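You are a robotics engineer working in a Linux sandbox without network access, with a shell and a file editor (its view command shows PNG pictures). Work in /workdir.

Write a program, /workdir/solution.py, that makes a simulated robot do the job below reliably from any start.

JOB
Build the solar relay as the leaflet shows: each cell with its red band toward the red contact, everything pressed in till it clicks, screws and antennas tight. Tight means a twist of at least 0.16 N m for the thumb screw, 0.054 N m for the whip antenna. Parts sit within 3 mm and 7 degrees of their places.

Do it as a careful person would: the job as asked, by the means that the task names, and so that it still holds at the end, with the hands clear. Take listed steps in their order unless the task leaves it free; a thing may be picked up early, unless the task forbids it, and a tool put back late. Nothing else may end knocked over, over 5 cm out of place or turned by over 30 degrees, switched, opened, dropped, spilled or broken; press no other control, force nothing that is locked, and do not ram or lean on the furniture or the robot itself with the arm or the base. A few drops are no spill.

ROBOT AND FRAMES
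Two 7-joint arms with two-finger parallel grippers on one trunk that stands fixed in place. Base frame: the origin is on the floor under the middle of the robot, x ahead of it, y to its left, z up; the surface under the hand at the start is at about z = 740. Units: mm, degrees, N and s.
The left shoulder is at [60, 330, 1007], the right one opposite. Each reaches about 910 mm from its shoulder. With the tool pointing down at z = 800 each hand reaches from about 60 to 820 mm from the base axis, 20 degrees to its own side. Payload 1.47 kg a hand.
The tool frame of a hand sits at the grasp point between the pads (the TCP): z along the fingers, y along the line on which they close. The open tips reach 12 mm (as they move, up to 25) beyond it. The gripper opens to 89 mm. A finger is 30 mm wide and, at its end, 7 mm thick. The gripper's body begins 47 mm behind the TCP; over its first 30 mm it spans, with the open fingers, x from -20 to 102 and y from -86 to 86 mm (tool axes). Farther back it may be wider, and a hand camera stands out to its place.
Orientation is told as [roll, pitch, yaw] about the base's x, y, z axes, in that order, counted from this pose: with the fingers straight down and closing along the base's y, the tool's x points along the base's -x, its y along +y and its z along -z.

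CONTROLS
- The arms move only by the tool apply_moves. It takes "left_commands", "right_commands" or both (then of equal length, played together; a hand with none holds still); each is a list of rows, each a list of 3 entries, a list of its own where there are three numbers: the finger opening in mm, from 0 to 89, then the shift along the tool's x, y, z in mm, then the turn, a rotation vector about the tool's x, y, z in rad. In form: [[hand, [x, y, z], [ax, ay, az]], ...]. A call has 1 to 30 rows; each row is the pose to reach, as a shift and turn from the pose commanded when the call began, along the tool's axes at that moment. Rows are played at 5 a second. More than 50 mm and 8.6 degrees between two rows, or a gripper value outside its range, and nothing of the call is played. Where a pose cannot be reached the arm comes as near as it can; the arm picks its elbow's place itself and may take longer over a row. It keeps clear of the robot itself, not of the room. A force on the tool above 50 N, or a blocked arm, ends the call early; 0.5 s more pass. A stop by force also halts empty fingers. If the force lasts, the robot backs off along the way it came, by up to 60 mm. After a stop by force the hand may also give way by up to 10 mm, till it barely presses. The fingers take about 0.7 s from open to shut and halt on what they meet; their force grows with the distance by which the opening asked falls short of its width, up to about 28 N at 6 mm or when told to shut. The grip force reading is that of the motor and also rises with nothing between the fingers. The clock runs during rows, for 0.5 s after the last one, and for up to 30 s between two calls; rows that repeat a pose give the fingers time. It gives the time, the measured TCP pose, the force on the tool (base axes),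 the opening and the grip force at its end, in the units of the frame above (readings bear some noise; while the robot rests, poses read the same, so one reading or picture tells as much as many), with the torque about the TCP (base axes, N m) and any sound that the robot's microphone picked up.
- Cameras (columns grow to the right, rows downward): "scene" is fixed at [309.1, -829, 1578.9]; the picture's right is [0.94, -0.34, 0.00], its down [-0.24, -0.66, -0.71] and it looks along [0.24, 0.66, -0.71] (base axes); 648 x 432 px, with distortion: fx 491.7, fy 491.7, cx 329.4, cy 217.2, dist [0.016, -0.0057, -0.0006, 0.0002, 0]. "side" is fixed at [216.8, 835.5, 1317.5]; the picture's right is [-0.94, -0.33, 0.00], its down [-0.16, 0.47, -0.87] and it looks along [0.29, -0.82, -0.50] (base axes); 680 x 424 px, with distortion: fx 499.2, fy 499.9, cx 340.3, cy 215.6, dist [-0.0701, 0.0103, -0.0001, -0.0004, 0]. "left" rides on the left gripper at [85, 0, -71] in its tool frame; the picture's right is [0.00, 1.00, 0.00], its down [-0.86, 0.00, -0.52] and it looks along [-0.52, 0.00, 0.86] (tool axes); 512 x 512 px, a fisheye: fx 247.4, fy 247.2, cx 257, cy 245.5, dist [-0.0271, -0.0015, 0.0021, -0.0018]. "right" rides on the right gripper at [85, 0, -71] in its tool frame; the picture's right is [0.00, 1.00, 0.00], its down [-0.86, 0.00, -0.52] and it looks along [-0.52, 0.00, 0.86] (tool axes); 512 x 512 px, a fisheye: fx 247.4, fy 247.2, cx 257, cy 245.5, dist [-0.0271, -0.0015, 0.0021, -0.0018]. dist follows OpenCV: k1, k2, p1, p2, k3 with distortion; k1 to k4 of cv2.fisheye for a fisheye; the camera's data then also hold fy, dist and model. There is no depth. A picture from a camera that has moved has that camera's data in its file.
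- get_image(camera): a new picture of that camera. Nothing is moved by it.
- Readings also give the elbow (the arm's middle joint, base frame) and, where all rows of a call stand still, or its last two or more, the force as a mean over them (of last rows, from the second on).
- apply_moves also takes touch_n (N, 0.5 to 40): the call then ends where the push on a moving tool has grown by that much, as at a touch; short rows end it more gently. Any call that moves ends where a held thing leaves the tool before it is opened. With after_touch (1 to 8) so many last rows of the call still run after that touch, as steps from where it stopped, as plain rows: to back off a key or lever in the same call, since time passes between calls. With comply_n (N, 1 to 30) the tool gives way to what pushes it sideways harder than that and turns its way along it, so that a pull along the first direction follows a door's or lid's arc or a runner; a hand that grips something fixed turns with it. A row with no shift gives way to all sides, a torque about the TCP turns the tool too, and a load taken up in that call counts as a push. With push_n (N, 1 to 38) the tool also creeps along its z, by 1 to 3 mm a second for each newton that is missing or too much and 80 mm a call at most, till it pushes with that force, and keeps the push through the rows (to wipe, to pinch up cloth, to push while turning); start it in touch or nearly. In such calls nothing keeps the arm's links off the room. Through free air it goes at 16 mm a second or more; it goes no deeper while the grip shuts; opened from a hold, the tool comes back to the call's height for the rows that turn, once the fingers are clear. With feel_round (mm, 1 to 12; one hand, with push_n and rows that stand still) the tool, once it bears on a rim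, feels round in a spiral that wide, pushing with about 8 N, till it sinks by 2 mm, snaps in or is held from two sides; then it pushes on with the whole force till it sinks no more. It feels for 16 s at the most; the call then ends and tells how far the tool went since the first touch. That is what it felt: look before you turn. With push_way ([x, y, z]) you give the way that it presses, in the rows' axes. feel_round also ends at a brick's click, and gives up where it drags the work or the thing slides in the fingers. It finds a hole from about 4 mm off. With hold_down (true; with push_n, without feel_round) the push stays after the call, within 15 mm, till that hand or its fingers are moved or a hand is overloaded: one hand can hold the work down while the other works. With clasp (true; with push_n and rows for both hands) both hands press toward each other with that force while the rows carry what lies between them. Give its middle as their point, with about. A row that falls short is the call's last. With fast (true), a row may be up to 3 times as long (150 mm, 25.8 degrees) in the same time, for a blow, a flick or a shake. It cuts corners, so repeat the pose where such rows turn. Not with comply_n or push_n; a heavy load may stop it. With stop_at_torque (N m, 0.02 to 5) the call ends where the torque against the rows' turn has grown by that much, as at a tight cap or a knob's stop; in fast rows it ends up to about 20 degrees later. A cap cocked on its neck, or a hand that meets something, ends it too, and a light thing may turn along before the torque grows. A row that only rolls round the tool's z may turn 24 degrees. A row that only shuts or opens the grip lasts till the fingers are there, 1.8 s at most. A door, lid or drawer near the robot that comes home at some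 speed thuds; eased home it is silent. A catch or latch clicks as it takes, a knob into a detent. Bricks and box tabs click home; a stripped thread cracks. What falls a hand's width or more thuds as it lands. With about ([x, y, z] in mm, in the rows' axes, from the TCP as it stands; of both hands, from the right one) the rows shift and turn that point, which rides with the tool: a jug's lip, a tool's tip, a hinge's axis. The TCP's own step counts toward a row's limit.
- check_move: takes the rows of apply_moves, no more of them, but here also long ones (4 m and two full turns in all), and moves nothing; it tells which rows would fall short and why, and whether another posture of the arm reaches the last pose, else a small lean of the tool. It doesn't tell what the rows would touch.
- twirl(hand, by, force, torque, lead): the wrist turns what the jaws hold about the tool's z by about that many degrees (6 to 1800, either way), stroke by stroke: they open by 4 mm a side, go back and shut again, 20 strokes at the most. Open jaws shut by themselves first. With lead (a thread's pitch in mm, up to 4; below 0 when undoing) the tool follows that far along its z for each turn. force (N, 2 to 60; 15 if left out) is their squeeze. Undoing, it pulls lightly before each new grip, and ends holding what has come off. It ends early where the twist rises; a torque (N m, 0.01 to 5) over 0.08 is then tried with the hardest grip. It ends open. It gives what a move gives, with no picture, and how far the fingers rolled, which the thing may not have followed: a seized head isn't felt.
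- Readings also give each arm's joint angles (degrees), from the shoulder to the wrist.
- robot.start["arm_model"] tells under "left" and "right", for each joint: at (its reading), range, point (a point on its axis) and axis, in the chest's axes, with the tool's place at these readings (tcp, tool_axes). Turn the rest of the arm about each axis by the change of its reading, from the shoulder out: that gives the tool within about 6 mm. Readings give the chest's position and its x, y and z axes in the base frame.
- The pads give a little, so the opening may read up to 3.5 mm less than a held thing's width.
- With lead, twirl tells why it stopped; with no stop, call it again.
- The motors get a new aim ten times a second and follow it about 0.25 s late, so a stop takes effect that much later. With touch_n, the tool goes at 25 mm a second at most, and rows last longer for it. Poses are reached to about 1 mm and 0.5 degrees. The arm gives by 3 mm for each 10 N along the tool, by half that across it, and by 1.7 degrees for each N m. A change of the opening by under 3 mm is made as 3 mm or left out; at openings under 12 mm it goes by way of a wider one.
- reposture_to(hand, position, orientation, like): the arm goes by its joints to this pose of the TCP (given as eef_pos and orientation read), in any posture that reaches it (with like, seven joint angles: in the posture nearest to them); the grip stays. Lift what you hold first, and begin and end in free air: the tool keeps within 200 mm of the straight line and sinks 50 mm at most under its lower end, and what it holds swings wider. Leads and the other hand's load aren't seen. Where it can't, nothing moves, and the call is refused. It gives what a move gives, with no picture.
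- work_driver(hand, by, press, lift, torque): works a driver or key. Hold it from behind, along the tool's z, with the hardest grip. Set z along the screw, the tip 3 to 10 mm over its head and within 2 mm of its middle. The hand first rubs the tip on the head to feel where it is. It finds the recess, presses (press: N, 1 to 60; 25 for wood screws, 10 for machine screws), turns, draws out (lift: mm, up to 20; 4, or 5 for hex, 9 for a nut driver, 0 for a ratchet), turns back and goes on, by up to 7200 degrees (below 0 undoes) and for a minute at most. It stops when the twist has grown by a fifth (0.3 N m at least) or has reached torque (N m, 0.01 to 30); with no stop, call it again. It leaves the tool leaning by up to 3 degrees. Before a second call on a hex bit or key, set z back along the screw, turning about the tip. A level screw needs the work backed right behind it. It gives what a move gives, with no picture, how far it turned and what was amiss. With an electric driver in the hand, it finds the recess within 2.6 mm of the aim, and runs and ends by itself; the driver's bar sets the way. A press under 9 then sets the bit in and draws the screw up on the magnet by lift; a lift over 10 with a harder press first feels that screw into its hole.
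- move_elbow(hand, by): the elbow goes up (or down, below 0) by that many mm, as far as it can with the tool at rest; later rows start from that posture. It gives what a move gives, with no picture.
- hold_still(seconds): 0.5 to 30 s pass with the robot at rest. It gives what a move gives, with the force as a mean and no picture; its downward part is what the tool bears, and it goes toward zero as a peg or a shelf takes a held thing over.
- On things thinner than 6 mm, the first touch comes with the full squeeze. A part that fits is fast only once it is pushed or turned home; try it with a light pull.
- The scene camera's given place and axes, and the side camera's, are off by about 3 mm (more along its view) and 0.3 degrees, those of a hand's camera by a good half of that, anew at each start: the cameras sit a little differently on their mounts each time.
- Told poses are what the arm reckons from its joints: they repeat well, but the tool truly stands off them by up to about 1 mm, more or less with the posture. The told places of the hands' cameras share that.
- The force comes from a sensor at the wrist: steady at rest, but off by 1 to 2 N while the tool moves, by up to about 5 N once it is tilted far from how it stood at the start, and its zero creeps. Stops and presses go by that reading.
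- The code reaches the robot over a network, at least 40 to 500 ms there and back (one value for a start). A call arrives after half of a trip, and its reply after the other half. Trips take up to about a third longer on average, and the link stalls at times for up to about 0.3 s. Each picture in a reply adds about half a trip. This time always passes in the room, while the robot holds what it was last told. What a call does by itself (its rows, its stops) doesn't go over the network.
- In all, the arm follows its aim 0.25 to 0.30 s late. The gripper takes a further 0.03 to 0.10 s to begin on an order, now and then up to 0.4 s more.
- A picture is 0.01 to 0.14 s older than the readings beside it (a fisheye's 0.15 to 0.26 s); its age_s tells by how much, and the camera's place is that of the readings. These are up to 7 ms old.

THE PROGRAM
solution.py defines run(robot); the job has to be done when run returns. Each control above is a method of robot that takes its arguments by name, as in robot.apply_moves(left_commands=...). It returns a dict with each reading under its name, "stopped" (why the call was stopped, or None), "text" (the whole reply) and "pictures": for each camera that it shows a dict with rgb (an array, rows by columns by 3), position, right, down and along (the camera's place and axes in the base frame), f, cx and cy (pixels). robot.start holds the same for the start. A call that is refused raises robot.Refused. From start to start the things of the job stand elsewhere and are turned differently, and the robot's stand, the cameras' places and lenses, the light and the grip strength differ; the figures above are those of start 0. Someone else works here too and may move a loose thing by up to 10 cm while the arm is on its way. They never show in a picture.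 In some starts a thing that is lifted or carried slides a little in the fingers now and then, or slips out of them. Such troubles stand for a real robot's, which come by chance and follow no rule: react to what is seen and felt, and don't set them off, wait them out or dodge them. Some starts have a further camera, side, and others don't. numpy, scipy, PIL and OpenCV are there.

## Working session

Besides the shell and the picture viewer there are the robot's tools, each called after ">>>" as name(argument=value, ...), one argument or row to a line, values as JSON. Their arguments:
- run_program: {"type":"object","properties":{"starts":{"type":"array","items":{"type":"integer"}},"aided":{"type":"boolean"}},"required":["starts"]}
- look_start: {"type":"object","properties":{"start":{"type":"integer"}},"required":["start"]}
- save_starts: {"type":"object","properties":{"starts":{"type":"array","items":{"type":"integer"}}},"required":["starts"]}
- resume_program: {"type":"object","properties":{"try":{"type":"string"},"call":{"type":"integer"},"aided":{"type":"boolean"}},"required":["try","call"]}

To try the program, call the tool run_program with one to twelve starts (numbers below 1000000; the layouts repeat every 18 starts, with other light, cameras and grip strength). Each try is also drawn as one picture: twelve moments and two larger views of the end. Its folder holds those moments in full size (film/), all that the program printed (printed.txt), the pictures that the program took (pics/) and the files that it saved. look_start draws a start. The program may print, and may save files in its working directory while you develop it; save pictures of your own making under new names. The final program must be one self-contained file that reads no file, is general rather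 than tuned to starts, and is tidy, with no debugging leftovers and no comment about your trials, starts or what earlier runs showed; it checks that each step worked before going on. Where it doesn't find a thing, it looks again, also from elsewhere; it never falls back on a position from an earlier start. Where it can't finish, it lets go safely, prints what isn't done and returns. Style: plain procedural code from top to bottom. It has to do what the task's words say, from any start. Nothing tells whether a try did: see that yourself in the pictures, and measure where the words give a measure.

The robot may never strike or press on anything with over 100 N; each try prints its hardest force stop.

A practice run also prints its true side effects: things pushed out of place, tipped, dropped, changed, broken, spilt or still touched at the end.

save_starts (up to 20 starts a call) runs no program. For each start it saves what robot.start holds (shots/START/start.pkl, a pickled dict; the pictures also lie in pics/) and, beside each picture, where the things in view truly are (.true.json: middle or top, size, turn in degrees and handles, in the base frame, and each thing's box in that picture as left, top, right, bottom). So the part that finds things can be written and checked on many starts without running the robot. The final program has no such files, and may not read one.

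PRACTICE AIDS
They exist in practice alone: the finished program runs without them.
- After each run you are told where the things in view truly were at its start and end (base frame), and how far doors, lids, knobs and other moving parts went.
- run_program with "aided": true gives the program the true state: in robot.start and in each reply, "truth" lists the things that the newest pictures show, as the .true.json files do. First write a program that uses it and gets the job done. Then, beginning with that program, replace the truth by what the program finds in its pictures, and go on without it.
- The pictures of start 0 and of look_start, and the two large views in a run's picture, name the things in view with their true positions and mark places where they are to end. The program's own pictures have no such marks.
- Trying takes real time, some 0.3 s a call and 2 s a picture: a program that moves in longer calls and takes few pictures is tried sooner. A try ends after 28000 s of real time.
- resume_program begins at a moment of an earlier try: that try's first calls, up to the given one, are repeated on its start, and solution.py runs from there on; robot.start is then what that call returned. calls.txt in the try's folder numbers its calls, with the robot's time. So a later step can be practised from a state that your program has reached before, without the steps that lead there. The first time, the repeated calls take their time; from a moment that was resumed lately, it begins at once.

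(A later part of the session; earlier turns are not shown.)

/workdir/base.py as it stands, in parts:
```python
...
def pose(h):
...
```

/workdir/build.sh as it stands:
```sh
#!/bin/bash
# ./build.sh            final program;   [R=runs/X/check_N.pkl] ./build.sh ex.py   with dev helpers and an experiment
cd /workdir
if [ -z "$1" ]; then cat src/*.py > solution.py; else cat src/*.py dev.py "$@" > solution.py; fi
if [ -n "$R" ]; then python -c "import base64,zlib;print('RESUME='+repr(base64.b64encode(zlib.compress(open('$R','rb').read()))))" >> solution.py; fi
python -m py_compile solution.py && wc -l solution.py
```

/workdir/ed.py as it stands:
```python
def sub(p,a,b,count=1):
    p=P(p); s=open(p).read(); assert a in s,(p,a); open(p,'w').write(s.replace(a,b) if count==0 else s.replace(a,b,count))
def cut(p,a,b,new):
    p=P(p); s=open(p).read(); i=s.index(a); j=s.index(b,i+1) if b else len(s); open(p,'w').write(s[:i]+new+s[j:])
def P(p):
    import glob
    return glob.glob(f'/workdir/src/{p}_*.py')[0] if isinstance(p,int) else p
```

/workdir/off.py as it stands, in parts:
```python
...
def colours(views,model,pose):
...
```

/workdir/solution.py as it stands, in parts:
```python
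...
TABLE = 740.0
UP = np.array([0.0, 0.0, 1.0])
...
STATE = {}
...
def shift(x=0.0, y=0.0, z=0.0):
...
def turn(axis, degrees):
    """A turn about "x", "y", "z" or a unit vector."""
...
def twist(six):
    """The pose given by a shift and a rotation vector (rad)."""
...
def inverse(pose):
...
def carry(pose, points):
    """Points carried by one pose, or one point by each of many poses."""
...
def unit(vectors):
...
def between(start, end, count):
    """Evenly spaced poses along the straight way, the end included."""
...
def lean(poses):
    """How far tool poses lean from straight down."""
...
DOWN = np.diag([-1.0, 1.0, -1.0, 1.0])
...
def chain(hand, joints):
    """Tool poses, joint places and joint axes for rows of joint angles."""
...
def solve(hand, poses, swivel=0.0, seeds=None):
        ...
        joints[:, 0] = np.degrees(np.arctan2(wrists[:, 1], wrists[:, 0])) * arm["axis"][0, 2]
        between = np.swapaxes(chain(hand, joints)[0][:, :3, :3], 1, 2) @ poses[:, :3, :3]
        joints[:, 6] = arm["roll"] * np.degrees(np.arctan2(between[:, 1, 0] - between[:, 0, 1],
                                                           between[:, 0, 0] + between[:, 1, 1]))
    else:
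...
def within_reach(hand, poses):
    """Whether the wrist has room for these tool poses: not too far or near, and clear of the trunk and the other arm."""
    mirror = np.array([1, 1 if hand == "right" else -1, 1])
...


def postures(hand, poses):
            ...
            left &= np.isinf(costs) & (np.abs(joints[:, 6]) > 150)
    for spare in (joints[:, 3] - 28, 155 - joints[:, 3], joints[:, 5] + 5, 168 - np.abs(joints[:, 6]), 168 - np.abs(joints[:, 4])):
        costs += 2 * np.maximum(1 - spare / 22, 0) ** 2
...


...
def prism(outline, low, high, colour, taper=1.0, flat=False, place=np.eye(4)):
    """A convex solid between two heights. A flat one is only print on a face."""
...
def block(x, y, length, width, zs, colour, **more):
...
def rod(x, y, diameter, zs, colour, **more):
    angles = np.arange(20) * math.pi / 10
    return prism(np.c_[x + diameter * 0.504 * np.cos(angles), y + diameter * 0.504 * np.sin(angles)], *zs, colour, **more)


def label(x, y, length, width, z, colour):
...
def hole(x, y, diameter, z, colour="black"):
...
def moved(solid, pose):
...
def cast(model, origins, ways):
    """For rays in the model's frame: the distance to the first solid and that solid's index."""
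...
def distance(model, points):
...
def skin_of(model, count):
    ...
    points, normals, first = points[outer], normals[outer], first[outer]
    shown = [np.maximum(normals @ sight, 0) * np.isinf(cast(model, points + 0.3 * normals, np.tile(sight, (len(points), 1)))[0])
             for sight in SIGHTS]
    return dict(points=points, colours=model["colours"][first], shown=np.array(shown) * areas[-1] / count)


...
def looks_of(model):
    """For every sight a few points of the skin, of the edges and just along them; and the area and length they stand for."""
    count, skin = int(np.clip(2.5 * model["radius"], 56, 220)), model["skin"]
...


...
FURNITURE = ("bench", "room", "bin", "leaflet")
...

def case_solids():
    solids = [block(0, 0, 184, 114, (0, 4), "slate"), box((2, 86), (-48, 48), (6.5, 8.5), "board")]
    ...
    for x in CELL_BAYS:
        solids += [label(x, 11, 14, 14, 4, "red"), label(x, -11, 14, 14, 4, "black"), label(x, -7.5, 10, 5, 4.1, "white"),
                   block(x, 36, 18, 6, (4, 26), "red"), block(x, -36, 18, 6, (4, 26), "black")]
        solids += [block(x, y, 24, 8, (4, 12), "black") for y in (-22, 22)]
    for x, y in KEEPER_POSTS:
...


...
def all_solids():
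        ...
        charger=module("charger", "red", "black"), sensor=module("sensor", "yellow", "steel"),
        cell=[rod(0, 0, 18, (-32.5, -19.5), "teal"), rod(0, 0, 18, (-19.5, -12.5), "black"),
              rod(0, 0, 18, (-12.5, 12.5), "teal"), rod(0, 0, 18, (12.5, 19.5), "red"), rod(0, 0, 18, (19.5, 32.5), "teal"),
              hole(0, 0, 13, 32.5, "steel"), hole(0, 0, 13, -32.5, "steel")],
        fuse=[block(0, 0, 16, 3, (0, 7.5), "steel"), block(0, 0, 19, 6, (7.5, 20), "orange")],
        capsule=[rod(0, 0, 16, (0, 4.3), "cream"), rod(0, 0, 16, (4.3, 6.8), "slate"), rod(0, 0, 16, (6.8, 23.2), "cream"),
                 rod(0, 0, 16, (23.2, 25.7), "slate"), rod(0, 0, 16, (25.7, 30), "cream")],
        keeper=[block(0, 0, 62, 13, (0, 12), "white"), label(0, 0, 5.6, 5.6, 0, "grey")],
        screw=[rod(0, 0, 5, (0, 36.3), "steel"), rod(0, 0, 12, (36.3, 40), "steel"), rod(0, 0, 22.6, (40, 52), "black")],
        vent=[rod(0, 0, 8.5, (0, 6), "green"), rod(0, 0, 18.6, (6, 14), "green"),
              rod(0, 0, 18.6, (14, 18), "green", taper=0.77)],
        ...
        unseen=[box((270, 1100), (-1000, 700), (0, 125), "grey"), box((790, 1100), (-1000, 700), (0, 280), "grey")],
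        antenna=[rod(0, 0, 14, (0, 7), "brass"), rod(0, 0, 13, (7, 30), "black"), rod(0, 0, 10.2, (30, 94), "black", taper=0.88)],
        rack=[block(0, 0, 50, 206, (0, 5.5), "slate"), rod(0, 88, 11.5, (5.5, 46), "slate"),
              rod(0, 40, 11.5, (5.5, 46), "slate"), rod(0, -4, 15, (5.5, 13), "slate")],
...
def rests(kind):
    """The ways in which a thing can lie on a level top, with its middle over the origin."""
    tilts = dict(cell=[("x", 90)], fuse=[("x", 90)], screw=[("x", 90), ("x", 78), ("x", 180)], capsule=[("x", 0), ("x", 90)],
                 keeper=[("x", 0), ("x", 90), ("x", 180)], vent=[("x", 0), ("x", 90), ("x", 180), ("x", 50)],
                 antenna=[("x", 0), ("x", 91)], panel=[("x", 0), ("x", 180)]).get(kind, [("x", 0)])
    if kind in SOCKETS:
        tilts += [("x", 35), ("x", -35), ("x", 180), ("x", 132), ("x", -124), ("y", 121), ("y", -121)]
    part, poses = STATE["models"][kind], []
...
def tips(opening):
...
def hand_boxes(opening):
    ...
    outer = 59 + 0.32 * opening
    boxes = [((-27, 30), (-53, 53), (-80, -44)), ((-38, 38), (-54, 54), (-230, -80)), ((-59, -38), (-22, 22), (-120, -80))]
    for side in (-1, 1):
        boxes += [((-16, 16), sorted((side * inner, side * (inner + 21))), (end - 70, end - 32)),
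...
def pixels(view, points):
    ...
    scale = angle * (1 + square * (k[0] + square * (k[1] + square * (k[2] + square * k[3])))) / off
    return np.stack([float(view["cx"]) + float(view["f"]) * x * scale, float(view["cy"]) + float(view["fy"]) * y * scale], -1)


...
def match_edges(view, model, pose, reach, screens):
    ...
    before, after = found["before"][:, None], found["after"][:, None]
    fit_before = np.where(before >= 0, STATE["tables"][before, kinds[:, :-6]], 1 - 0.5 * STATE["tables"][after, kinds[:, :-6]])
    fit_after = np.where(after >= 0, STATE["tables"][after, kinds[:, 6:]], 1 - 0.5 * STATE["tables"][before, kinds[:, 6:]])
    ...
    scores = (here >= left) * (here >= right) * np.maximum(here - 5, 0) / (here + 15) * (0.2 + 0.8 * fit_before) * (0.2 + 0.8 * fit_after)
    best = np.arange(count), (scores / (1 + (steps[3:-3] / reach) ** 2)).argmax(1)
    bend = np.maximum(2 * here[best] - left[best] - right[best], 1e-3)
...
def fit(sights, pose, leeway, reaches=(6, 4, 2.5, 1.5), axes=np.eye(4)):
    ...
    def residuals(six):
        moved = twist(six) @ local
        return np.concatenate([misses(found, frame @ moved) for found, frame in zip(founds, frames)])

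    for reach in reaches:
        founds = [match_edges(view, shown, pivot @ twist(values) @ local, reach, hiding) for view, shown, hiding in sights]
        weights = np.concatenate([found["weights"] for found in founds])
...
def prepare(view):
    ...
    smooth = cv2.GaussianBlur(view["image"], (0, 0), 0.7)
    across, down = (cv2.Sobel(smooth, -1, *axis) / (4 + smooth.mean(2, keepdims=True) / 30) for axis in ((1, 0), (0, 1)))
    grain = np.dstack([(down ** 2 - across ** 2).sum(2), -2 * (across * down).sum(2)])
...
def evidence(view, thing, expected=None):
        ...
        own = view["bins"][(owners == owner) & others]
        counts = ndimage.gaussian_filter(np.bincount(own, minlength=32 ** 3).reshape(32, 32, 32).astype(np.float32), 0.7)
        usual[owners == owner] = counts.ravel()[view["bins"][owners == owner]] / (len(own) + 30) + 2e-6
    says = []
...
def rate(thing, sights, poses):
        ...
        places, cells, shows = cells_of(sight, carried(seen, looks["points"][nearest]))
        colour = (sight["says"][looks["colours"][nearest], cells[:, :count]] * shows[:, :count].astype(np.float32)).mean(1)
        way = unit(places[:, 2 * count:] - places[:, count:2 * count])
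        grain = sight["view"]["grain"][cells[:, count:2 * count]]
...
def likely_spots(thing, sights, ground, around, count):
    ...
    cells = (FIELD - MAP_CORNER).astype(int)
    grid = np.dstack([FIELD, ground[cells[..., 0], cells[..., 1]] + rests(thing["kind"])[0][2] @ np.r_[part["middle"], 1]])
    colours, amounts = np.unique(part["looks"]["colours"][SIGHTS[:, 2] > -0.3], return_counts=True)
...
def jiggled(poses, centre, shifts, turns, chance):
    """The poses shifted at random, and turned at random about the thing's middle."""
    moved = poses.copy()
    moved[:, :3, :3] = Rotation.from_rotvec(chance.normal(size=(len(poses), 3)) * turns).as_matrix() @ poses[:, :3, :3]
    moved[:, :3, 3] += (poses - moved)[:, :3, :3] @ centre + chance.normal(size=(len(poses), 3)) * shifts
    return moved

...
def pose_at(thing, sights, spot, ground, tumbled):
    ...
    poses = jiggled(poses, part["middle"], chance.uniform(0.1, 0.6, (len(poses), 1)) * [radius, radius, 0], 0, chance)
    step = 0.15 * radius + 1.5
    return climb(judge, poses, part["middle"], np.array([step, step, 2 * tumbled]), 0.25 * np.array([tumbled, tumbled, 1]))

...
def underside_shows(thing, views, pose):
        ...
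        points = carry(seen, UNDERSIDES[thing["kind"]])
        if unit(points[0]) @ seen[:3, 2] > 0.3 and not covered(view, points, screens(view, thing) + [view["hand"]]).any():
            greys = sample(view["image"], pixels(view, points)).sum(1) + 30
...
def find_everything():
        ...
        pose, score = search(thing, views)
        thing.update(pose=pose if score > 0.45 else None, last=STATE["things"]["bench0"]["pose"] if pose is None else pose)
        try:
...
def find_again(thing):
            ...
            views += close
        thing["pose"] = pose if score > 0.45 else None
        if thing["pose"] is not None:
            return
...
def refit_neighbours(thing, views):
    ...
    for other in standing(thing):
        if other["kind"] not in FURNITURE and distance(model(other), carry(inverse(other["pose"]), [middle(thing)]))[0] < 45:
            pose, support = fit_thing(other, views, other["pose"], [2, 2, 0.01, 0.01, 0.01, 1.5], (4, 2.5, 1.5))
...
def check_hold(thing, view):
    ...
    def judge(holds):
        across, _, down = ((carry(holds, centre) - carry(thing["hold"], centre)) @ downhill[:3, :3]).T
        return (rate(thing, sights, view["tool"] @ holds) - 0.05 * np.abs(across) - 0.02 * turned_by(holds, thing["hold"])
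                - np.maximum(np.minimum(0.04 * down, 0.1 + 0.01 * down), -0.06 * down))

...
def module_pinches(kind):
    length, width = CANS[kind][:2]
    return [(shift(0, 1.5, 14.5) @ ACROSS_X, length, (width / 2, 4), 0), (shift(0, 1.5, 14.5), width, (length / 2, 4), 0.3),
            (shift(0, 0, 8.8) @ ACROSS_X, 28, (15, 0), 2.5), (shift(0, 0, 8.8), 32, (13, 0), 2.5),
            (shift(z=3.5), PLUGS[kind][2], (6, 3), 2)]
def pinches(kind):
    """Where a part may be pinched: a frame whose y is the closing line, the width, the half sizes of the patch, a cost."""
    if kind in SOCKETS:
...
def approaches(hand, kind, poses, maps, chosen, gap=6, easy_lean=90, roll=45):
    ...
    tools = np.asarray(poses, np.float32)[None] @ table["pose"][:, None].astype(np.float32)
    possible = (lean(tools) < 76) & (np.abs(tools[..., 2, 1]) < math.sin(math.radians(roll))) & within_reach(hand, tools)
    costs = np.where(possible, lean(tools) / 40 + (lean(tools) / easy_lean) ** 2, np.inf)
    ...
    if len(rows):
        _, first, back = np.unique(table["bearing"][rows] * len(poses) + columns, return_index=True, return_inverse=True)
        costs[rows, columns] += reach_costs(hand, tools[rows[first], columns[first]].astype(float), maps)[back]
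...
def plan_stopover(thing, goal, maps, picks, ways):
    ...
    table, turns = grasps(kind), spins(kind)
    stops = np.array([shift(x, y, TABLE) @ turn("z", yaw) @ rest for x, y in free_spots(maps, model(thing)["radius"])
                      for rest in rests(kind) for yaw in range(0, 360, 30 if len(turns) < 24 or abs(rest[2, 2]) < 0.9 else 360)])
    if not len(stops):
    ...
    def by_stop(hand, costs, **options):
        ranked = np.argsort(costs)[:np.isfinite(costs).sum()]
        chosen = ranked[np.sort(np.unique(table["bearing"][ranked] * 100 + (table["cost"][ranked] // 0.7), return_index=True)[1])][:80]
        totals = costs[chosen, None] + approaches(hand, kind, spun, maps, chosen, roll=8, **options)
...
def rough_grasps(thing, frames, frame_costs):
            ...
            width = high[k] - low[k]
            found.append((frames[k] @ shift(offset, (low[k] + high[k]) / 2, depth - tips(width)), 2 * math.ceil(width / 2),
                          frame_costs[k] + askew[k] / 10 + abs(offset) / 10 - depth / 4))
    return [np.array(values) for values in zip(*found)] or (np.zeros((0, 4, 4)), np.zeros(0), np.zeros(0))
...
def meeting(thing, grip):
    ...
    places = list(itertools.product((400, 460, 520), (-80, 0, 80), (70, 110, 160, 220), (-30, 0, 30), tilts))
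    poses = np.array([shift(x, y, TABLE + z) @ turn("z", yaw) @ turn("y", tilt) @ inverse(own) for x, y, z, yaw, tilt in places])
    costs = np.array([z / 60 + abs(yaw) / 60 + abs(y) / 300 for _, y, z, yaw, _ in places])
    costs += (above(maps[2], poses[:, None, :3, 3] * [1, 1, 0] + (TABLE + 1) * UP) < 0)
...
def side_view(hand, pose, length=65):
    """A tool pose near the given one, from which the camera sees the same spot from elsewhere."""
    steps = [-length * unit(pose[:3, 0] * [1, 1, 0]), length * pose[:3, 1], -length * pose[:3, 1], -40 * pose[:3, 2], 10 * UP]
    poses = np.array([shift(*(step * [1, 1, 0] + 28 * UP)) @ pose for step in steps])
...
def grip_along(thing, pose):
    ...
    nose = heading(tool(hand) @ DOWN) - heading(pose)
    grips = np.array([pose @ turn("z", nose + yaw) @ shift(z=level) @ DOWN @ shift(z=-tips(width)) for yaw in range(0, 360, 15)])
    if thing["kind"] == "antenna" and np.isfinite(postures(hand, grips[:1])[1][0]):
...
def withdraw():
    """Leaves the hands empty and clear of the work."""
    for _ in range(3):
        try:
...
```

```bash
cd /workdir && cat > e.py <<'E'
from ed import *
sub(20,'''    """Whether the wrist has room for these tool poses: not too far or near, and clear of the trunk and the other arm."""''','''    """Whether the wrist has room for these tool poses: not too far or near, and clear of trunk and other arm."""''')
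sub(20,'''    for spare in (joints[:, 3] - 28, 155 - joints[:, 3], joints[:, 5] + 5, 168 - np.abs(joints[:, 6]), 168 - np.abs(joints[:, 4])):''','''    elbow, forearm, wrist, roll = joints[:, 3:].T
    for spare in (elbow - 28, 155 - elbow, 168 - np.abs(forearm), wrist + 5, 168 - np.abs(roll)):''')
sub(20,'''        between = np.swapaxes(chain(hand, joints)[0][:, :3, :3], 1, 2) @ poses[:, :3, :3]
        joints[:, 6] = arm["roll"] * np.degrees(np.arctan2(between[:, 1, 0] - between[:, 0, 1],
                                                           between[:, 0, 0] + between[:, 1, 1]))''','''        rest = np.swapaxes(chain(hand, joints)[0][:, :3, :3], 1, 2) @ poses[:, :3, :3]
        rolls = np.arctan2(rest[:, 1, 0] - rest[:, 0, 1], rest[:, 0, 0] + rest[:, 1, 1])
        joints[:, 6] = arm["roll"] * np.degrees(rolls)''')
sub(30,'''    return prism(np.c_[x + diameter * 0.504 * np.cos(angles), y + diameter * 0.504 * np.sin(angles)], *zs, colour, **more)''','''    return prism((x, y) + diameter * 0.504 * np.c_[np.cos(angles), np.sin(angles)], *zs, colour, **more)''')
sub(30,'''    shown = [np.maximum(normals @ sight, 0) * np.isinf(cast(model, points + 0.3 * normals, np.tile(sight, (len(points), 1)))[0])
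''','''    shown = [np.maximum(normals @ sight, 0) * np.isinf(cast(model, points + 0.3 * normals, sight[None])[0])
''')
sub(30,'''    """For every sight a few points of the skin, of the edges and just along them; and the area and length they stand for."""''','''    """For every sight a few points of the skin, of the edges and just along them; and the area and length that
    they stand for."""''')
sub(35,'''        solids += [label(x, 11, 14, 14, 4, "red"), label(x, -11, 14, 14, 4, "black"), label(x, -7.5, 10, 5, 4.1, "white"),
                   block(''','''        solids += [label(x, 11, 14, 14, 4, "red"), label(x, -11, 14, 14, 4, "black"),
                   label(x, -7.5, 10, 5, 4.1, "white"),
                   block(''')
cut(35,'        cell=[rod(','        fuse=[block','''        cell=banded(18, (-32.5, -19.5, -12.5, 12.5, 19.5, 32.5), "teal black teal red teal")
        + [hole(0, 0, 13, 32.5, "steel"), hole(0, 0, 13, -32.5, "steel")],
''')
cut(35,'        capsule=[rod(','        keeper=[block','''        capsule=banded(16, (0, 4.3, 6.8, 23.2, 25.7, 30), "cream slate cream slate cream"),
''')
sub(35,'def case_solids','''def banded(diameter, heights, colours):
    return [rod(0, 0, diameter, zs, colour) for zs, colour in zip(itertools.pairwise(heights), colours.split())]


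def case_solids''')
sub(35,'''rod(0, 0, 12, (36.3, 40), "steel"), rod(0, 0, 22.6''','''rod(0, 0, 12, (36.3, 40), "steel"),
               rod(0, 0, 22.6''')
sub(35,'''rod(0, 0, 13, (7, 30), "black"), rod(0, 0, 10.2''','''rod(0, 0, 13, (7, 30), "black"),
                 rod(0, 0, 10.2''')
cut(35,'    tilts = dict(cell=','    if kind in SOCKETS:\n        tilts','''    angles = dict(cell=[90], fuse=[90], screw=[90, 78, 180], capsule=[0, 90], keeper=[0, 90, 180],
                  vent=[0, 90, 180, 50], antenna=[0, 91], panel=[0, 180])
    tilts = [("x", angle) for angle in angles.get(kind, [0])]
''')
sub(35,'''((-38, 38), (-54, 54), (-230, -80)), ((-59''','''((-38, 38), (-54, 54), (-230, -80)),
             ((-59''')
sub(40,'''    return np.stack([float(view["cx"]) + float(view["f"]) * x * scale, float(view["cy"]) + float(view["fy"]) * y * scale], -1)''','''    return np.stack([float(view["cx"]) + float(view["f"]) * x * scale,
                     float(view["cy"]) + float(view["fy"]) * y * scale], -1)''')
cut(40,'    fit_before = np.where','    best = np.arange','''    tables, ahead, behind = STATE["tables"], kinds[:, :-6], kinds[:, 6:]
    fit_before = np.where(before >= 0, tables[before, ahead], 1 - 0.5 * tables[after, ahead])
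    fit_after = np.where(after >= 0, tables[after, behind], 1 - 0.5 * tables[before, behind])
    here, left, right = slope[:, 2:-2], slope[:, 1:-3], slope[:, 3:-1]
    peaks = (here >= left) * (here >= right) * np.maximum(here - 5, 0) / (here + 15)
    scores = peaks * (0.2 + 0.8 * fit_before) * (0.2 + 0.8 * fit_after)
''')
sub(40,'''        founds = [match_edges(view, shown, pivot @ twist(values) @ local, reach, hiding) for view, shown, hiding in sights]''','''        pose = pivot @ twist(values) @ local
        founds = [match_edges(view, shown, pose, reach, hiding) for view, shown, hiding in sights]''')
sub(40,'''        moved = twist(six) @ local
        return np.concatenate([misses(found, frame @ moved) for''','''        tried = twist(six) @ local
        return np.concatenate([misses(found, frame @ tried) for''')
sub(58,'''    across, down = (cv2.Sobel(smooth, -1, *axis) / (4 + smooth.mean(2, keepdims=True) / 30) for axis in ((1, 0), (0, 1)))''','''    level = 4 + smooth.mean(2, keepdims=True) / 30
    across, down = cv2.Sobel(smooth, -1, 1, 0) / level, cv2.Sobel(smooth, -1, 0, 1) / level''')
sub(58,'''        counts = ndimage.gaussian_filter(np.bincount(own, minlength=32 ** 3).reshape(32, 32, 32).astype(np.float32), 0.7)
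''','''        counts = np.bincount(own, minlength=32 ** 3).reshape(32, 32, 32)
        counts = ndimage.gaussian_filter(counts.astype(np.float32), 0.7)
''')
sub(58,'''        colour = (sight["says"][looks["colours"][nearest], cells[:, :count]] * shows[:, :count].astype(np.float32)).mean(1)
''','''        says = sight["says"][looks["colours"][nearest], cells[:, :count]]
        colour = (says * shows[:, :count].astype(np.float32)).mean(1)
''')
sub(58,'''    grid = np.dstack([FIELD, ground[cells[..., 0], cells[..., 1]] + rests(thing["kind"])[0][2] @ np.r_[part["middle"], 1]])''','''    grid = np.dstack([FIELD, ground[cells[..., 0], cells[..., 1]] + carry(rests(thing["kind"])[0], part["middle"])[2]])''')
sub(58,'''    step = 0.15 * radius + 1.5
    return climb(judge, poses, part["middle"], np.array([step, step, 2 * tumbled]), 0.25 * np.array([tumbled, tumbled, 1]))''','''    step, turns = 0.15 * radius + 1.5, 0.25 * np.array([tumbled, tumbled, 1])
    return climb(judge, poses, part["middle"], np.array([step, step, 2 * tumbled]), turns)''')
sub(58,'''        if unit(points[0]) @ seen[:3, 2] > 0.3 and not covered(view, points, screens(view, thing) + [view["hand"]]).any():''','''        hidden = covered(view, points, screens(view, thing) + [view["hand"]]).any()
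        if unit(points[0]) @ seen[:3, 2] > 0.3 and not hidden:''')
sub(58,'''    moved = poses.copy()
    moved[:, :3, :3] = Rotation.from_rotvec(chance.normal(size=(len(poses), 3)) * turns).as_matrix() @ poses[:, :3, :3]
    moved[:, :3, 3] += (poses - moved)[:, :3, :3] @ centre + chance.normal(size=(len(poses), 3)) * shifts
    return moved''','''    tries = poses.copy()
    tries[:, :3, :3] = Rotation.from_rotvec(chance.normal(size=(len(poses), 3)) * turns).as_matrix() @ poses[:, :3, :3]
    tries[:, :3, 3] += (poses - tries)[:, :3, :3] @ centre + chance.normal(size=(len(poses), 3)) * shifts
    return tries''')
sub(59,'''        thing.update(pose=pose if score > 0.45 else None, last=STATE["things"]["bench0"]["pose"] if pose is None else pose)''','''        thing["pose"] = pose if score > 0.45 else None
        thing["last"] = STATE["things"]["bench0"]["pose"] if pose is None else pose''')
sub(59,'''        if other["kind"] not in FURNITURE and distance(model(other), carry(inverse(other["pose"]), [middle(thing)]))[0] < 45:''','''        gap = distance(model(other), carry(inverse(other["pose"]), [middle(thing)]))[0]
        if other["kind"] not in FURNITURE and gap < 45:''')
sub(59,'''        return (rate(thing, sights, view["tool"] @ holds) - 0.05 * np.abs(across) - 0.02 * turned_by(holds, thing["hold"])
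                - np.maximum(np.minimum(0.04 * down, 0.1 + 0.01 * down), -0.06 * down))''','''        return (rate(thing, sights, view["tool"] @ holds) - 0.02 * turned_by(holds, thing["hold"])
                - 0.05 * np.abs(across) - np.maximum(np.minimum(0.04 * down, 0.1 + 0.01 * down), -0.06 * down))''')
sub(60,'''(width / 2, 4), 0), (shift(0, 1.5, 14.5), width''','''(width / 2, 4), 0),
            (shift(0, 1.5, 14.5), width''')
sub(60,'''    """Where a part may be pinched: a frame whose y is the closing line, the width, the half sizes of the patch, a cost."""''','''    """Where a part may be pinched: a frame whose y is the closing line, the width, the patch's half sizes, a cost."""''')
sub(60,'''    possible = (lean(tools) < 76) & (np.abs(tools[..., 2, 1]) < math.sin(math.radians(roll))) & within_reach(hand, tools)''','''    level = np.abs(tools[..., 2, 1]) < math.sin(math.radians(roll))
    possible = level & (lean(tools) < 76) & within_reach(hand, tools)''')
sub(60,'''        _, first, back = np.unique(table["bearing"][rows] * len(poses) + columns, return_index=True, return_inverse=True)''','''        bearings = table["bearing"][rows] * len(poses) + columns
        _, first, back = np.unique(bearings, return_index=True, return_inverse=True)''')
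sub(60,'''    stops = np.array([shift(x, y, TABLE) @ turn("z", yaw) @ rest for x, y in free_spots(maps, model(thing)["radius"])
                      for rest in rests(kind) for yaw in range(0, 360, 30 if len(turns) < 24 or abs(rest[2, 2]) < 0.9 else 360)])''','''    lying = [turn("z", yaw) @ rest for rest in rests(kind)
             for yaw in range(0, 360, 30 if len(turns) < 24 or abs(rest[2, 2]) < 0.9 else 360)]
    stops = np.array([shift(x, y, TABLE) @ pose for x, y in free_spots(maps, model(thing)["radius"]) for pose in lying])''')
sub(60,'''        chosen = ranked[np.sort(np.unique(table["bearing"][ranked] * 100 + (table["cost"][ranked] // 0.7), return_index=True)[1])][:80]''','''        sorts = table["bearing"][ranked] * 100 + table["cost"][ranked] // 0.7
        chosen = ranked[np.sort(np.unique(sorts, return_index=True)[1])][:80]''')
sub(60,'''            found.append((frames[k] @ shift(offset, (low[k] + high[k]) / 2, depth - tips(width)), 2 * math.ceil(width / 2),
                          frame_costs[k] + askew[k] / 10 + abs(offset) / 10 - depth / 4))''','''            found.append((frames[k] @ shift(offset, (low[k] + high[k]) / 2, depth - tips(width)),
                          2 * math.ceil(width / 2), frame_costs[k] + askew[k] / 10 + abs(offset) / 10 - depth / 4))''')
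sub(60,'''@ turn("y", tilt) @ inverse(own) for x, y, z, yaw, tilt in places])''','''@ turn("y", tilt) @ inverse(own)
                      for x, y, z, yaw, tilt in places])''')
sub(70,'''    steps = [-length * unit(pose[:3, 0] * [1, 1, 0]), length * pose[:3, 1], -length * pose[:3, 1], -40 * pose[:3, 2], 10 * UP]''','''    x, y, z = pose[:3, :3].T
    steps = [-length * unit(x * [1, 1, 0]), length * y, -length * y, -40 * z, np.zeros(3)]''')
sub(80,'''    grips = np.array([pose @ turn("z", nose + yaw) @ shift(z=level) @ DOWN @ shift(z=-tips(width)) for yaw in range(0, 360, 15)])''','''    grips = np.array([pose @ turn("z", nose + yaw) @ shift(z=level + tips(width)) @ DOWN for yaw in range(0, 360, 15)])''')
sub(80,'''    """Leaves the hands empty and clear of the work."""
''','''    """Leaves the hands empty and clear of the work, and of where lost things were last seen."""
    for thing in STATE["things"].values():
        if thing["pose"] is None:
            thing["pose"] = thing.get("last")
''')
E
python e.py && ./build.sh && awk 'length>120{print FILENAME":"FNR": "$0}' src/*.py; export OMP_NUM_THREADS=1; cat > t11.py <<'E'
import glob,numpy as np,pickle
def loadsrc(d):
    g={}
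    for f in sorted(glob.glob(d+'/*.py')): exec(compile(open(f).read(),f,'exec'),g)
    return g
a,b=loadsrc('src_bak4'),loadsrc('src')
A,B=a['all_models'](),b['all_models']()
for k in A:
    for key in ('corners','edges','surface'): assert np.allclose(A[k][key],B[k][key]),(k,key)
    assert np.allclose(A[k]['skin']['shown'],B[k]['skin']['shown']),k
    assert (A[k]['colours']==B[k]['colours']).all()
a['STATE']['models'],b['STATE']['models']=A,B
for k in A: assert np.allclose(a['rests'](k),b['rests'](k))
print('same')
E
python t11.py; python t12.py 2>&1 | head -1; grep -n '#' solution.py | grep -v -- '-----'
```

```text
2274 solution.py
same
90→90 90→90 90→90 90→90 90→90 90→90 90→90 90→90 50→50 0→0 180→180 180→180 180→180 0→0 180→180 180→180 49→50 49→50 180→180 0→0 180→180 0→0 0→0 0→0 0→0 0→0 0→0 0→0
192:# Each colour with the least and most light on it, and the most white sheen.
```

>>> run_program(
  starts=[100,101,102,103,104,105,106,107],
)

```text
start 100: the program ran to its end; ended at 1464 s after 568 calls; force stops 1, the hardest at 50 N; side effects: none; picture: runs/033_start100/film.png
truly, at the start (base frame, mm): relay case middle [476.0, -280.0, 758.0], turned -160.0 degrees; drying capsule middle [597.0, -409.0, 755.0], turned 8.0 degrees; drying capsule middle [557.0, -163.0, 755.0], turned 8.0 degrees; relay lid middle [544.0, -538.0, 765.0], turned -14.0 degrees; radio module middle [421.0, 84.0, 749.0], turned 176.0 degrees; position module middle [363.0, -65.0, 749.0], turned 47.0 degrees; charger module middle [620.0, 165.0, 750.0], turned -76.0 degrees; sensor module middle [644.0, -359.0, 750.0], turned -118.0 degrees; lithium cell middle [735.0, -133.0, 749.0], turned -112.0 degrees; lithium cell middle [352.0, 117.0,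 749.0], turned -17.0 degrees; fuse middle [666.0, 78.0, 743.0], turned -21.0 degrees; cell keeper middle [522.0, 157.0, 746.0], turned -52.0 degrees; cell keeper middle [441.0, 180.0, 746.0], turned -10.0 degrees; thumb screw middle [660.0, -189.0, 751.0], turned -117.0 degrees; thumb screw middle [756.0, -243.0, 751.0], turned 116.0 degrees; vent cap middle [677.0, -289.0, 749.0], turned -4.0 degrees
truly, at the end (base frame, mm): relay case middle [466.0, -283.0, 758.0], turned -163.0 degrees; drying capsule middle [465.0, -237.0, 759.0], turned 136.0 degrees; drying capsule middle [489.0, -322.0, 759.0], turned 165.0 degrees; relay lid middle [466.0, -283.0, 785.0], turned -163.0 degrees; radio module middle [453.0, -314.0, 758.0], turned -163.0 degrees; position module middle [411.0, -327.0, 758.0], turned -163.0 degrees; charger module middle [438.0, -264.0, 758.0], turned -163.0 degrees; sensor module middle [396.0, -277.0, 758.0], turned -163.0 degrees; lithium cell middle [532.0, -263.0, 757.0], turned -163.0 degrees; lithium cell middle [495.0, -274.0, 757.0], turned -163.0 degrees; fuse middle [499.0, -222.0, 762.0], turned 17.0 degrees; cell keeper middle [507.0, -247.0, 773.0], turned -163.0 degrees; cell keeper middle [520.0, -289.0, 773.0], turned -163.0 degrees; thumb screw middle [559.0, -234.0, 779.0], turned 40.0 degrees; thumb screw middle [362.0, -293.0, 779.0], turned -34.0 degrees; vent cap middle [479.0, -326.0, 800.0], turned 73.0 degrees
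Fitted: radio
Fitted: position
Fitted: charger
Fitted: sensor
Fitted: fuse
Fitted: cell
Fitted: cell
Fitted: capsule
Fitted: capsule
Fitted: keeper
Fitted: keeper
Fitted: lid
Trouble: the screw0 is not between the fingers
Fitted: screw
Fitted: screw
Trouble: there is no clear way
Trouble: there is no clear way
Fitted: panel
Fitted: vent
Fitted: antenna
Fitted: antenna
The relay is built.

start 101: the program ran to its end; ended at 1539 s after 606 calls; force stops 0; side effects: none; picture: runs/033_start101/film.png
truly, at the start (base frame, mm): relay case middle [532.0, -164.0, 758.0], turned -8.0 degrees; drying capsule middle [702.0, -39.0, 755.0], turned -9.0 degrees; drying capsule middle [616.0, 268.0, 755.0], turned -102.0 degrees; relay lid middle [538.0, -416.0, 765.0], turned 7.0 degrees; radio module middle [423.0, -34.0, 749.0], turned -125.0 degrees; position module middle [432.0, 40.0, 749.0], turned -154.0 degrees; charger module middle [621.0, -5.0, 750.0], turned 10.0 degrees; sensor module middle [660.0, 161.0, 750.0], turned 112.0 degrees; lithium cell middle [372.0, 288.0, 749.0], turned 149.0 degrees; lithium cell middle [693.0, 56.0, 749.0], turned 78.0 degrees; fuse middle [723.0, 102.0, 743.0], turned 60.0 degrees; cell keeper middle [674.0, 394.0, 746.0], turned 82.0 degrees; cell keeper middle [675.0, 267.0, 746.0], turned 86.0 degrees; thumb screw middle [707.0, -213.0, 751.0], turned -58.0 degrees; thumb screw middle [631.0, -300.0, 751.0], turned -97.0 degrees; vent cap middle [693.0, -134.0, 749.0], turned -146.0 degrees
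truly, at the end (base frame, mm): relay case middle [531.0, -166.0, 758.0], turned -10.0 degrees; drying capsule middle [528.0, -121.0, 759.0], turned 131.0 degrees; drying capsule middle [513.0, -207.0, 759.0], turned -2.0 degrees; relay lid middle [531.0, -166.0, 785.0], turned -10.0 degrees; radio module middle [557.0, -144.0, 758.0], turned -10.0 degrees; position module middle [601.0, -151.0, 758.0], turned -10.0 degrees; charger module middle [549.0, -195.0, 758.0], turned -10.0 degrees; sensor module middle [592.0, -203.0, 758.0], turned -9.0 degrees; lithium cell middle [464.0, -154.0, 757.0], turned -10.0 degrees; lithium cell middle [502.0, -161.0, 757.0], turned -9.0 degrees; fuse middle [475.0, -205.0, 762.0], turned 170.0 degrees; cell keeper middle [479.0, -179.0, 773.0], turned 170.0 degrees; cell keeper middle [487.0, -136.0, 773.0], turned 170.0 degrees; thumb screw middle [629.0, -203.0, 779.0], turned -31.0 degrees; thumb screw middle [426.0, -168.0, 779.0], turned -124.0 degrees; vent cap middle [539.0, -122.0, 800.0], turned 113.0 degrees
Fitted: radio
Fitted: position
Fitted: charger
Fitted: sensor
Fitted: fuse
Fitted: cell
Fitted: cell
Fitted: capsule
Fitted: capsule
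Fitted: keeper
Fitted: keeper
Fitted: lid
Fitted: screw
Fitted: screw
Fitted: panel
Fitted: vent
Fitted: antenna
Fitted: antenna
The relay is built.

start 102: the program ran to its end; ended at 1798 s after 645 calls; force stops 0; side effects: none; picture: runs/033_start102/film.png
truly, at the start (base frame, mm): relay case middle [558.0, -170.0, 758.0], turned -173.0 degrees; drying capsule middle [720.0, -99.0, 755.0], turned -139.0 degrees; drying capsule middle [725.0, -250.0, 755.0], turned 104.0 degrees; relay lid middle [543.0, -396.0, 765.0], turned 92.0 degrees; radio module middle [373.0, 87.0, 749.0], turned 39.0 degrees; position module middle [793.0, 350.0, 749.0], turned 78.0 degrees; charger module middle [673.0, 216.0, 750.0], turned 4.0 degrees; sensor module middle [731.0, 279.0, 750.0], turned 94.0 degrees; lithium cell middle [536.0, 118.0, 755.0], turned 176.0 degrees; lithium cell middle [540.0, 328.0, 749.0], turned 158.0 degrees; fuse middle [490.0, 300.0, 743.0], turned -57.0 degrees; cell keeper middle [352.0, -18.0, 746.0], turned 39.0 degrees; cell keeper middle [438.0, 257.0, 746.0], turned 94.0 degrees; thumb screw middle [730.0, -12.0, 751.0], turned 75.0 degrees; thumb screw middle [559.0, -574.0, 751.0], turned 9.0 degrees; vent cap middle [760.0, -365.0, 749.0], turned -35.0 degrees
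truly, at the end (base frame, mm): relay case middle [554.0, -167.0, 758.0], turned -173.0 degrees; drying capsule middle [560.0, -122.0, 759.0], turned 82.0 degrees; drying capsule middle [570.0, -209.0, 759.0], turned 138.0 degrees; relay lid middle [554.0, -167.0, 785.0], turned -173.0 degrees; radio module middle [535.0, -195.0, 758.0], turned -173.0 degrees; position module middle [491.0, -201.0, 758.0], turned -173.0 degrees; charger module middle [529.0, -144.0, 758.0], turned -172.0 degrees; sensor module middle [485.0, -149.0, 758.0], turned -173.0 degrees; lithium cell middle [583.0, -163.0, 757.0], turned -173.0 degrees; lithium cell middle [621.0, -158.0, 757.0], turned -173.0 degrees; fuse middle [596.0, -113.0, 762.0], turned -173.0 degrees; cell keeper middle [600.0, -139.0, 773.0], turned 7.0 degrees; cell keeper middle [605.0, -182.0, 773.0], turned 7.0 degrees; thumb screw middle [449.0, -159.0, 779.0], turned 81.0 degrees; thumb screw middle [653.0, -134.0, 779.0], turned 44.0 degrees; vent cap middle [559.0, -212.0, 800.0], turned 168.0 degrees
Fitted: radio
Trouble: the fingers missed the position
Trouble: the fingers missed the position
Fitted: position
Fitted: charger
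Fitted: sensor
Fitted: fuse
Fitted: cell
Fitted: cell
Fitted: capsule
Fitted: capsule
Trouble: the keeper0 slipped out of the fingers
Fitted: keeper
Fitted: keeper
Fitted: lid
Fitted: screw
Fitted: screw
Trouble: the panel0 is not where it was
Fitted: panel
Fitted: vent
Fitted: antenna
Fitted: antenna
The relay is built.

start 103: the program ran to its end; ended at 1520 s after 646 calls; force stops 1, the hardest at 50 N; side effects: none; picture: runs/033_start103/film.png
truly, at the start (base frame, mm): relay case middle [613.0, -164.0, 758.0], turned 92.0 degrees; drying capsule middle [628.0, 227.0, 755.0], turned 54.0 degrees; drying capsule middle [704.0, -320.0, 755.0], turned -128.0 degrees; relay lid middle [397.0, -341.0, 765.0], turned 169.0 degrees; radio module middle [600.0, -10.0, 752.0], turned 60.0 degrees; position module middle [426.0, -128.0, 749.0], turned -157.0 degrees; charger module middle [749.0, 25.0, 750.0], turned 23.0 degrees; sensor module middle [742.0, -87.0, 750.0], turned -109.0 degrees; lithium cell middle [457.0, 220.0, 749.0], turned -180.0 degrees; lithium cell middle [422.0, -43.0, 749.0], turned 136.0 degrees; fuse middle [570.0, 296.0, 743.0], turned 72.0 degrees; cell keeper middle [340.0, -16.0, 746.0], turned 64.0 degrees; cell keeper middle [761.0, 238.0, 746.0], turned -123.0 degrees; thumb screw middle [489.0, -214.0, 751.0], turned -32.0 degrees; thumb screw middle [806.0, -456.0, 751.0], turned 42.0 degrees; vent cap middle [729.0, -247.0, 749.0], turned 10.0 degrees
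truly, at the end (base frame, mm): relay case middle [611.0, -164.0, 758.0], turned 91.0 degrees; drying capsule middle [568.0, -176.0, 759.0], turned -22.0 degrees; drying capsule middle [655.0, -175.0, 759.0], turned -7.0 degrees; relay lid middle [611.0, -164.0, 785.0], turned 91.0 degrees; radio module middle [585.0, -143.0, 758.0], turned 91.0 degrees; position module middle [584.0, -99.0, 758.0], turned 91.0 degrees; charger module middle [637.0, -142.0, 759.0], turned 91.0 degrees; sensor module middle [636.0, -98.0, 758.0], turned 90.0 degrees; lithium cell middle [612.0, -232.0, 757.0], turned 91.0 degrees; lithium cell middle [612.0, -194.0, 757.0], turned 91.0 degrees; fuse middle [660.0, -213.0, 762.0], turned 91.0 degrees; cell keeper middle [634.0, -213.0, 773.0], turned -89.0 degrees; cell keeper middle [590.0, -214.0, 773.0], turned -89.0 degrees; thumb screw middle [630.0, -61.0, 779.0], turned -2.0 degrees; thumb screw middle [632.0, -267.0, 779.0], turned -55.0 degrees; vent cap middle [566.0, -165.0, 800.0], turned 35.0 degrees
Fitted: radio
Fitted: position
Trouble: the charger0 slipped out of the fingers
Fitted: charger
Fitted: sensor
Fitted: fuse
Fitted: cell
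Fitted: cell
Fitted: capsule
Fitted: capsule
Trouble: the keeper0 is not where it was
Trouble: the keeper0 slipped out of the fingers
Fitted: keeper
Fitted: keeper
Fitted: lid
Fitted: screw
Fitted: screw
Fitted: panel
Fitted: vent
Fitted: antenna
Fitted: antenna
The relay is built.

start 104: the program ran to its end; ended at 1728 s after 690 calls; force stops 0; side effects: none; picture: runs/033_start104/film.png
truly, at the start (base frame, mm): relay case middle [516.0, -215.0, 758.0], turned 169.0 degrees; drying capsule middle [582.0, -75.0, 755.0], turned 79.0 degrees; drying capsule middle [696.0, -186.0, 755.0], turned -93.0 degrees; relay lid middle [501.0, -502.0, 765.0], turned 99.0 degrees; radio module middle [783.0, 229.0, 749.0], turned 52.0 degrees; position module middle [692.0, 263.0, 749.0], turned 53.0 degrees; charger module middle [479.0, -9.0, 750.0], turned -13.0 degrees; sensor module middle [555.0, 241.0, 750.0], turned -146.0 degrees; lithium cell middle [602.0, -18.0, 754.0], turned 25.0 degrees; lithium cell middle [737.0, 117.0, 749.0], turned 25.0 degrees; fuse middle [693.0, 209.0, 743.0], turned -173.0 degrees; cell keeper middle [535.0, 287.0, 746.0], turned 173.0 degrees; cell keeper middle [348.0, 133.0, 746.0], turned -158.0 degrees; thumb screw middle [747.0, -177.0, 751.0], turned 58.0 degrees; thumb screw middle [667.0, -96.0, 751.0], turned -10.0 degrees; vent cap middle [724.0, -231.0, 749.0], turned -89.0 degrees
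truly, at the end (base frame, mm): relay case middle [510.0, -217.0, 758.0], turned 168.0 degrees; drying capsule middle [511.0, -262.0, 759.0], turned 15.0 degrees; drying capsule middle [530.0, -175.0, 759.0], turned 46.0 degrees; relay lid middle [509.0, -216.0, 785.0], turned 168.0 degrees; radio module middle [483.0, -237.0, 758.0], turned 168.0 degrees; position module middle [440.0, -228.0, 758.0], turned 168.0 degrees; charger module middle [494.0, -187.0, 758.0], turned 168.0 degrees; sensor module middle [451.0, -177.0, 758.0], turned 168.0 degrees; lithium cell middle [576.0, -231.0, 757.0], turned 167.0 degrees; lithium cell middle [539.0, -223.0, 757.0], turned 168.0 degrees; fuse middle [568.0, -180.0, 762.0], turned 168.0 degrees; cell keeper middle [553.0, -248.0, 773.0], turned -12.0 degrees; cell keeper middle [562.0, -205.0, 773.0], turned -12.0 degrees; thumb screw middle [615.0, -219.0, 779.0], turned 60.0 degrees; thumb screw middle [413.0, -175.0, 779.0], turned -113.0 degrees; vent cap middle [500.0, -260.0, 800.0], turned -92.0 degrees
Fitted: radio
Fitted: position
Fitted: charger
Fitted: sensor
Fitted: fuse
Fitted: cell
Trouble: the cell1 slipped out of the fingers
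Fitted: cell
Fitted: capsule
Fitted: capsule
Fitted: keeper
Trouble: the keeper1 does not find its seat
Fitted: keeper
Fitted: lid
Trouble: the screw0 slipped out of the fingers
Fitted: screw
Fitted: screw
Fitted: panel
Trouble: the vent0 slipped out of the fingers
Fitted: vent
Fitted: antenna
Fitted: antenna
The relay is built.

start 105: the program ran to its end; ended at 1419 s after 585 calls; force stops 0; side effects: none; picture: runs/033_start105/film.png
truly, at the start (base frame, mm): relay case middle [582.0, -165.0, 758.0], turned -90.0 degrees; drying capsule middle [693.0, -226.0, 755.0], turned -150.0 degrees; drying capsule middle [467.0, -120.0, 755.0], turned 130.0 degrees; relay lid middle [474.0, -450.0, 765.0], turned -136.0 degrees; radio module middle [749.0, -26.0, 749.0], turned 62.0 degrees; position module middle [430.0, -38.0, 749.0], turned -120.0 degrees; charger module middle [381.0, 83.0, 750.0], turned 141.0 degrees; sensor module middle [402.0, -156.0, 750.0], turned 143.0 degrees; lithium cell middle [486.0, 43.0, 753.0], turned -77.0 degrees; lithium cell middle [709.0, 21.0, 749.0], turned 91.0 degrees; fuse middle [618.0, 324.0, 743.0], turned 14.0 degrees; cell keeper middle [338.0, -101.0, 746.0], turned -94.0 degrees; cell keeper middle [607.0, 215.0, 746.0], turned 150.0 degrees; thumb screw middle [802.0, -392.0, 751.0], turned 35.0 degrees; thumb screw middle [743.0, -94.0, 751.0], turned -118.0 degrees; vent cap middle [745.0, -274.0, 749.0], turned 66.0 degrees
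truly, at the end (base frame, mm): relay case middle [577.0, -163.0, 758.0], turned -91.0 degrees; drying capsule middle [621.0, -153.0, 759.0], turned 86.0 degrees; drying capsule middle [533.0, -151.0, 759.0], turned 8.0 degrees; relay lid middle [577.0, -163.0, 785.0], turned -91.0 degrees; radio module middle [603.0, -186.0, 758.0], turned -91.0 degrees; position module middle [602.0, -230.0, 758.0], turned -91.0 degrees; charger module middle [551.0, -185.0, 758.0], turned -91.0 degrees; sensor module middle [550.0, -229.0, 758.0], turned -91.0 degrees; lithium cell middle [578.0, -133.0, 757.0], turned -91.0 degrees; lithium cell middle [578.0, -95.0, 757.0], turned -91.0 degrees; fuse middle [530.0, -113.0, 762.0], turned -91.0 degrees; cell keeper middle [600.0, -115.0, 773.0], turned 89.0 degrees; cell keeper middle [556.0, -114.0, 773.0], turned -91.0 degrees; thumb screw middle [555.0, -266.0, 779.0], turned 122.0 degrees; thumb screw middle [559.0, -60.0, 779.0], turned -13.0 degrees; vent cap middle [622.0, -164.0, 800.0], turned -166.0 degrees
Fitted: radio
Fitted: position
Fitted: charger
Fitted: sensor
Fitted: fuse
Fitted: cell
Fitted: cell
Fitted: capsule
Fitted: capsule
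Fitted: keeper
Fitted: keeper
Fitted: lid
Fitted: screw
Fitted: screw
Fitted: panel
Fitted: vent
Fitted: antenna
Fitted: antenna
The relay is built.

start 106: the program ran to its end; ended at 1448 s after 542 calls; force stops 0; side effects: none; picture: runs/033_start106/film.png
truly, at the start (base frame, mm): relay case middle [458.0, -69.0, 758.0], turned 168.0 degrees; drying capsule middle [480.0, 145.0, 748.0], turned -90.0 degrees; drying capsule middle [457.0, 46.0, 755.0], turned 175.0 degrees; relay lid middle [588.0, -378.0, 765.0], turned -78.0 degrees; radio module middle [686.0, -164.0, 749.0], turned 39.0 degrees; position module middle [702.0, -105.0, 749.0], turned 60.0 degrees; charger module middle [382.0, 55.0, 750.0], turned -105.0 degrees; sensor module middle [414.0, 124.0, 750.0], turned -161.0 degrees; lithium cell middle [409.0, 187.0, 749.0], turned -61.0 degrees; lithium cell middle [775.0, 329.0, 749.0], turned -4.0 degrees; fuse middle [691.0, -217.0, 743.0], turned -31.0 degrees; cell keeper middle [515.0, 275.0, 746.0], turned -107.0 degrees; cell keeper middle [793.0, 174.0, 746.0], turned 98.0 degrees; thumb screw middle [557.0, -203.0, 751.0], turned -1.0 degrees; thumb screw middle [390.0, -219.0, 751.0], turned 153.0 degrees; vent cap middle [740.0, -257.0, 749.0], turned 17.0 degrees
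truly, at the end (base frame, mm): relay case middle [455.0, -68.0, 758.0], turned 167.0 degrees; drying capsule middle [476.0, -27.0, 759.0], turned -45.0 degrees; drying capsule middle [456.0, -112.0, 759.0], turned 16.0 degrees; relay lid middle [455.0, -67.0, 785.0], turned 167.0 degrees; radio module middle [428.0, -88.0, 758.0], turned 167.0 degrees; position module middle [385.0, -78.0, 758.0], turned 167.0 degrees; charger module middle [440.0, -37.0, 758.0], turned 166.0 degrees; sensor module middle [397.0, -27.0, 758.0], turned 167.0 degrees; lithium cell middle [521.0, -83.0, 757.0], turned 167.0 degrees; lithium cell middle [484.0, -74.0, 757.0], turned 167.0 degrees; fuse middle [514.0, -32.0, 762.0], turned 167.0 degrees; cell keeper middle [498.0, -100.0, 773.0], turned -13.0 degrees; cell keeper middle [508.0, -57.0, 773.0], turned -13.0 degrees; thumb screw middle [359.0, -25.0, 779.0], turned -121.0 degrees; thumb screw middle [560.0, -72.0, 779.0], turned 63.0 degrees; vent cap middle [445.0, -111.0, 800.0], turned -132.0 degrees
Fitted: radio
Fitted: position
Fitted: charger
Fitted: sensor
Fitted: fuse
Fitted: cell
Fitted: cell
Fitted: capsule
Fitted: capsule
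Fitted: keeper
Fitted: keeper
Fitted: lid
Fitted: screw
Fitted: screw
Fitted: panel
Fitted: vent
Fitted: antenna
Fitted: antenna
The relay is built.

start 107: the program ran to its end; ended at 1707 s after 672 calls; force stops 0; side effects: none; picture: runs/033_start107/film.png
truly, at the start (base frame, mm): relay case middle [625.0, -308.0, 758.0], turned 175.0 degrees; drying capsule middle [463.0, -342.0, 755.0], turned 3.0 degrees; drying capsule middle [327.0, -120.0, 755.0], turned 66.0 degrees; relay lid middle [516.0, -549.0, 765.0], turned -8.0 degrees; radio module middle [516.0, -187.0, 749.0], turned -167.0 degrees; position module middle [494.0, 114.0, 749.0], turned -109.0 degrees; charger module middle [752.0, -198.0, 750.0], turned -39.0 degrees; sensor module middle [391.0, -266.0, 750.0], turned 84.0 degrees; lithium cell middle [613.0, 56.0, 753.0], turned 39.0 degrees; lithium cell middle [693.0, 116.0, 749.0], turned -84.0 degrees; fuse middle [421.0, -39.0, 743.0], turned 135.0 degrees; cell keeper middle [407.0, 50.0, 746.0], turned -118.0 degrees; cell keeper middle [662.0, 188.0, 746.0], turned 159.0 degrees; thumb screw middle [746.0, -443.0, 751.0], turned -26.0 degrees; thumb screw middle [565.0, -769.0, 751.0], turned 58.0 degrees; vent cap middle [575.0, -407.0, 749.0], turned -22.0 degrees
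truly, at the end (base frame, mm): relay case middle [620.0, -310.0, 758.0], turned 176.0 degrees; drying capsule middle [627.0, -355.0, 759.0], turned 172.0 degrees; drying capsule middle [634.0, -267.0, 759.0], turned -60.0 degrees; relay lid middle [620.0, -310.0, 785.0], turned 176.0 degrees; radio module middle [596.0, -335.0, 758.0], turned 176.0 degrees; position module middle [552.0, -332.0, 758.0], turned 176.0 degrees; charger module middle [600.0, -283.0, 758.0], turned 176.0 degrees; sensor module middle [556.0, -280.0, 758.0], turned 176.0 degrees; lithium cell middle [688.0, -315.0, 757.0], turned 176.0 degrees; lithium cell middle [650.0, -313.0, 757.0], turned 176.0 degrees; fuse middle [672.0, -266.0, 762.0], turned 176.0 degrees; cell keeper middle [667.0, -336.0, 773.0], turned 176.0 degrees; cell keeper middle [670.0, -292.0, 773.0], turned 176.0 degrees; thumb screw middle [518.0, -283.0, 779.0], turned -94.0 degrees; thumb screw middle [724.0, -298.0, 779.0], turned -122.0 degrees; vent cap middle [617.0, -355.0, 800.0], turned 152.0 degrees
Fitted: radio
Trouble: the position0 slipped out of the fingers
Trouble: the fingers met something on their way to the position
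Fitted: position
Fitted: charger
Fitted: sensor
Fitted: fuse
Fitted: cell
Fitted: cell
Fitted: capsule
Fitted: capsule
Fitted: keeper
Fitted: keeper
Fitted: lid
Fitted: screw
Fitted: screw
Fitted: panel
Fitted: vent
Fitted: antenna
Fitted: antenna
The relay is built.
```

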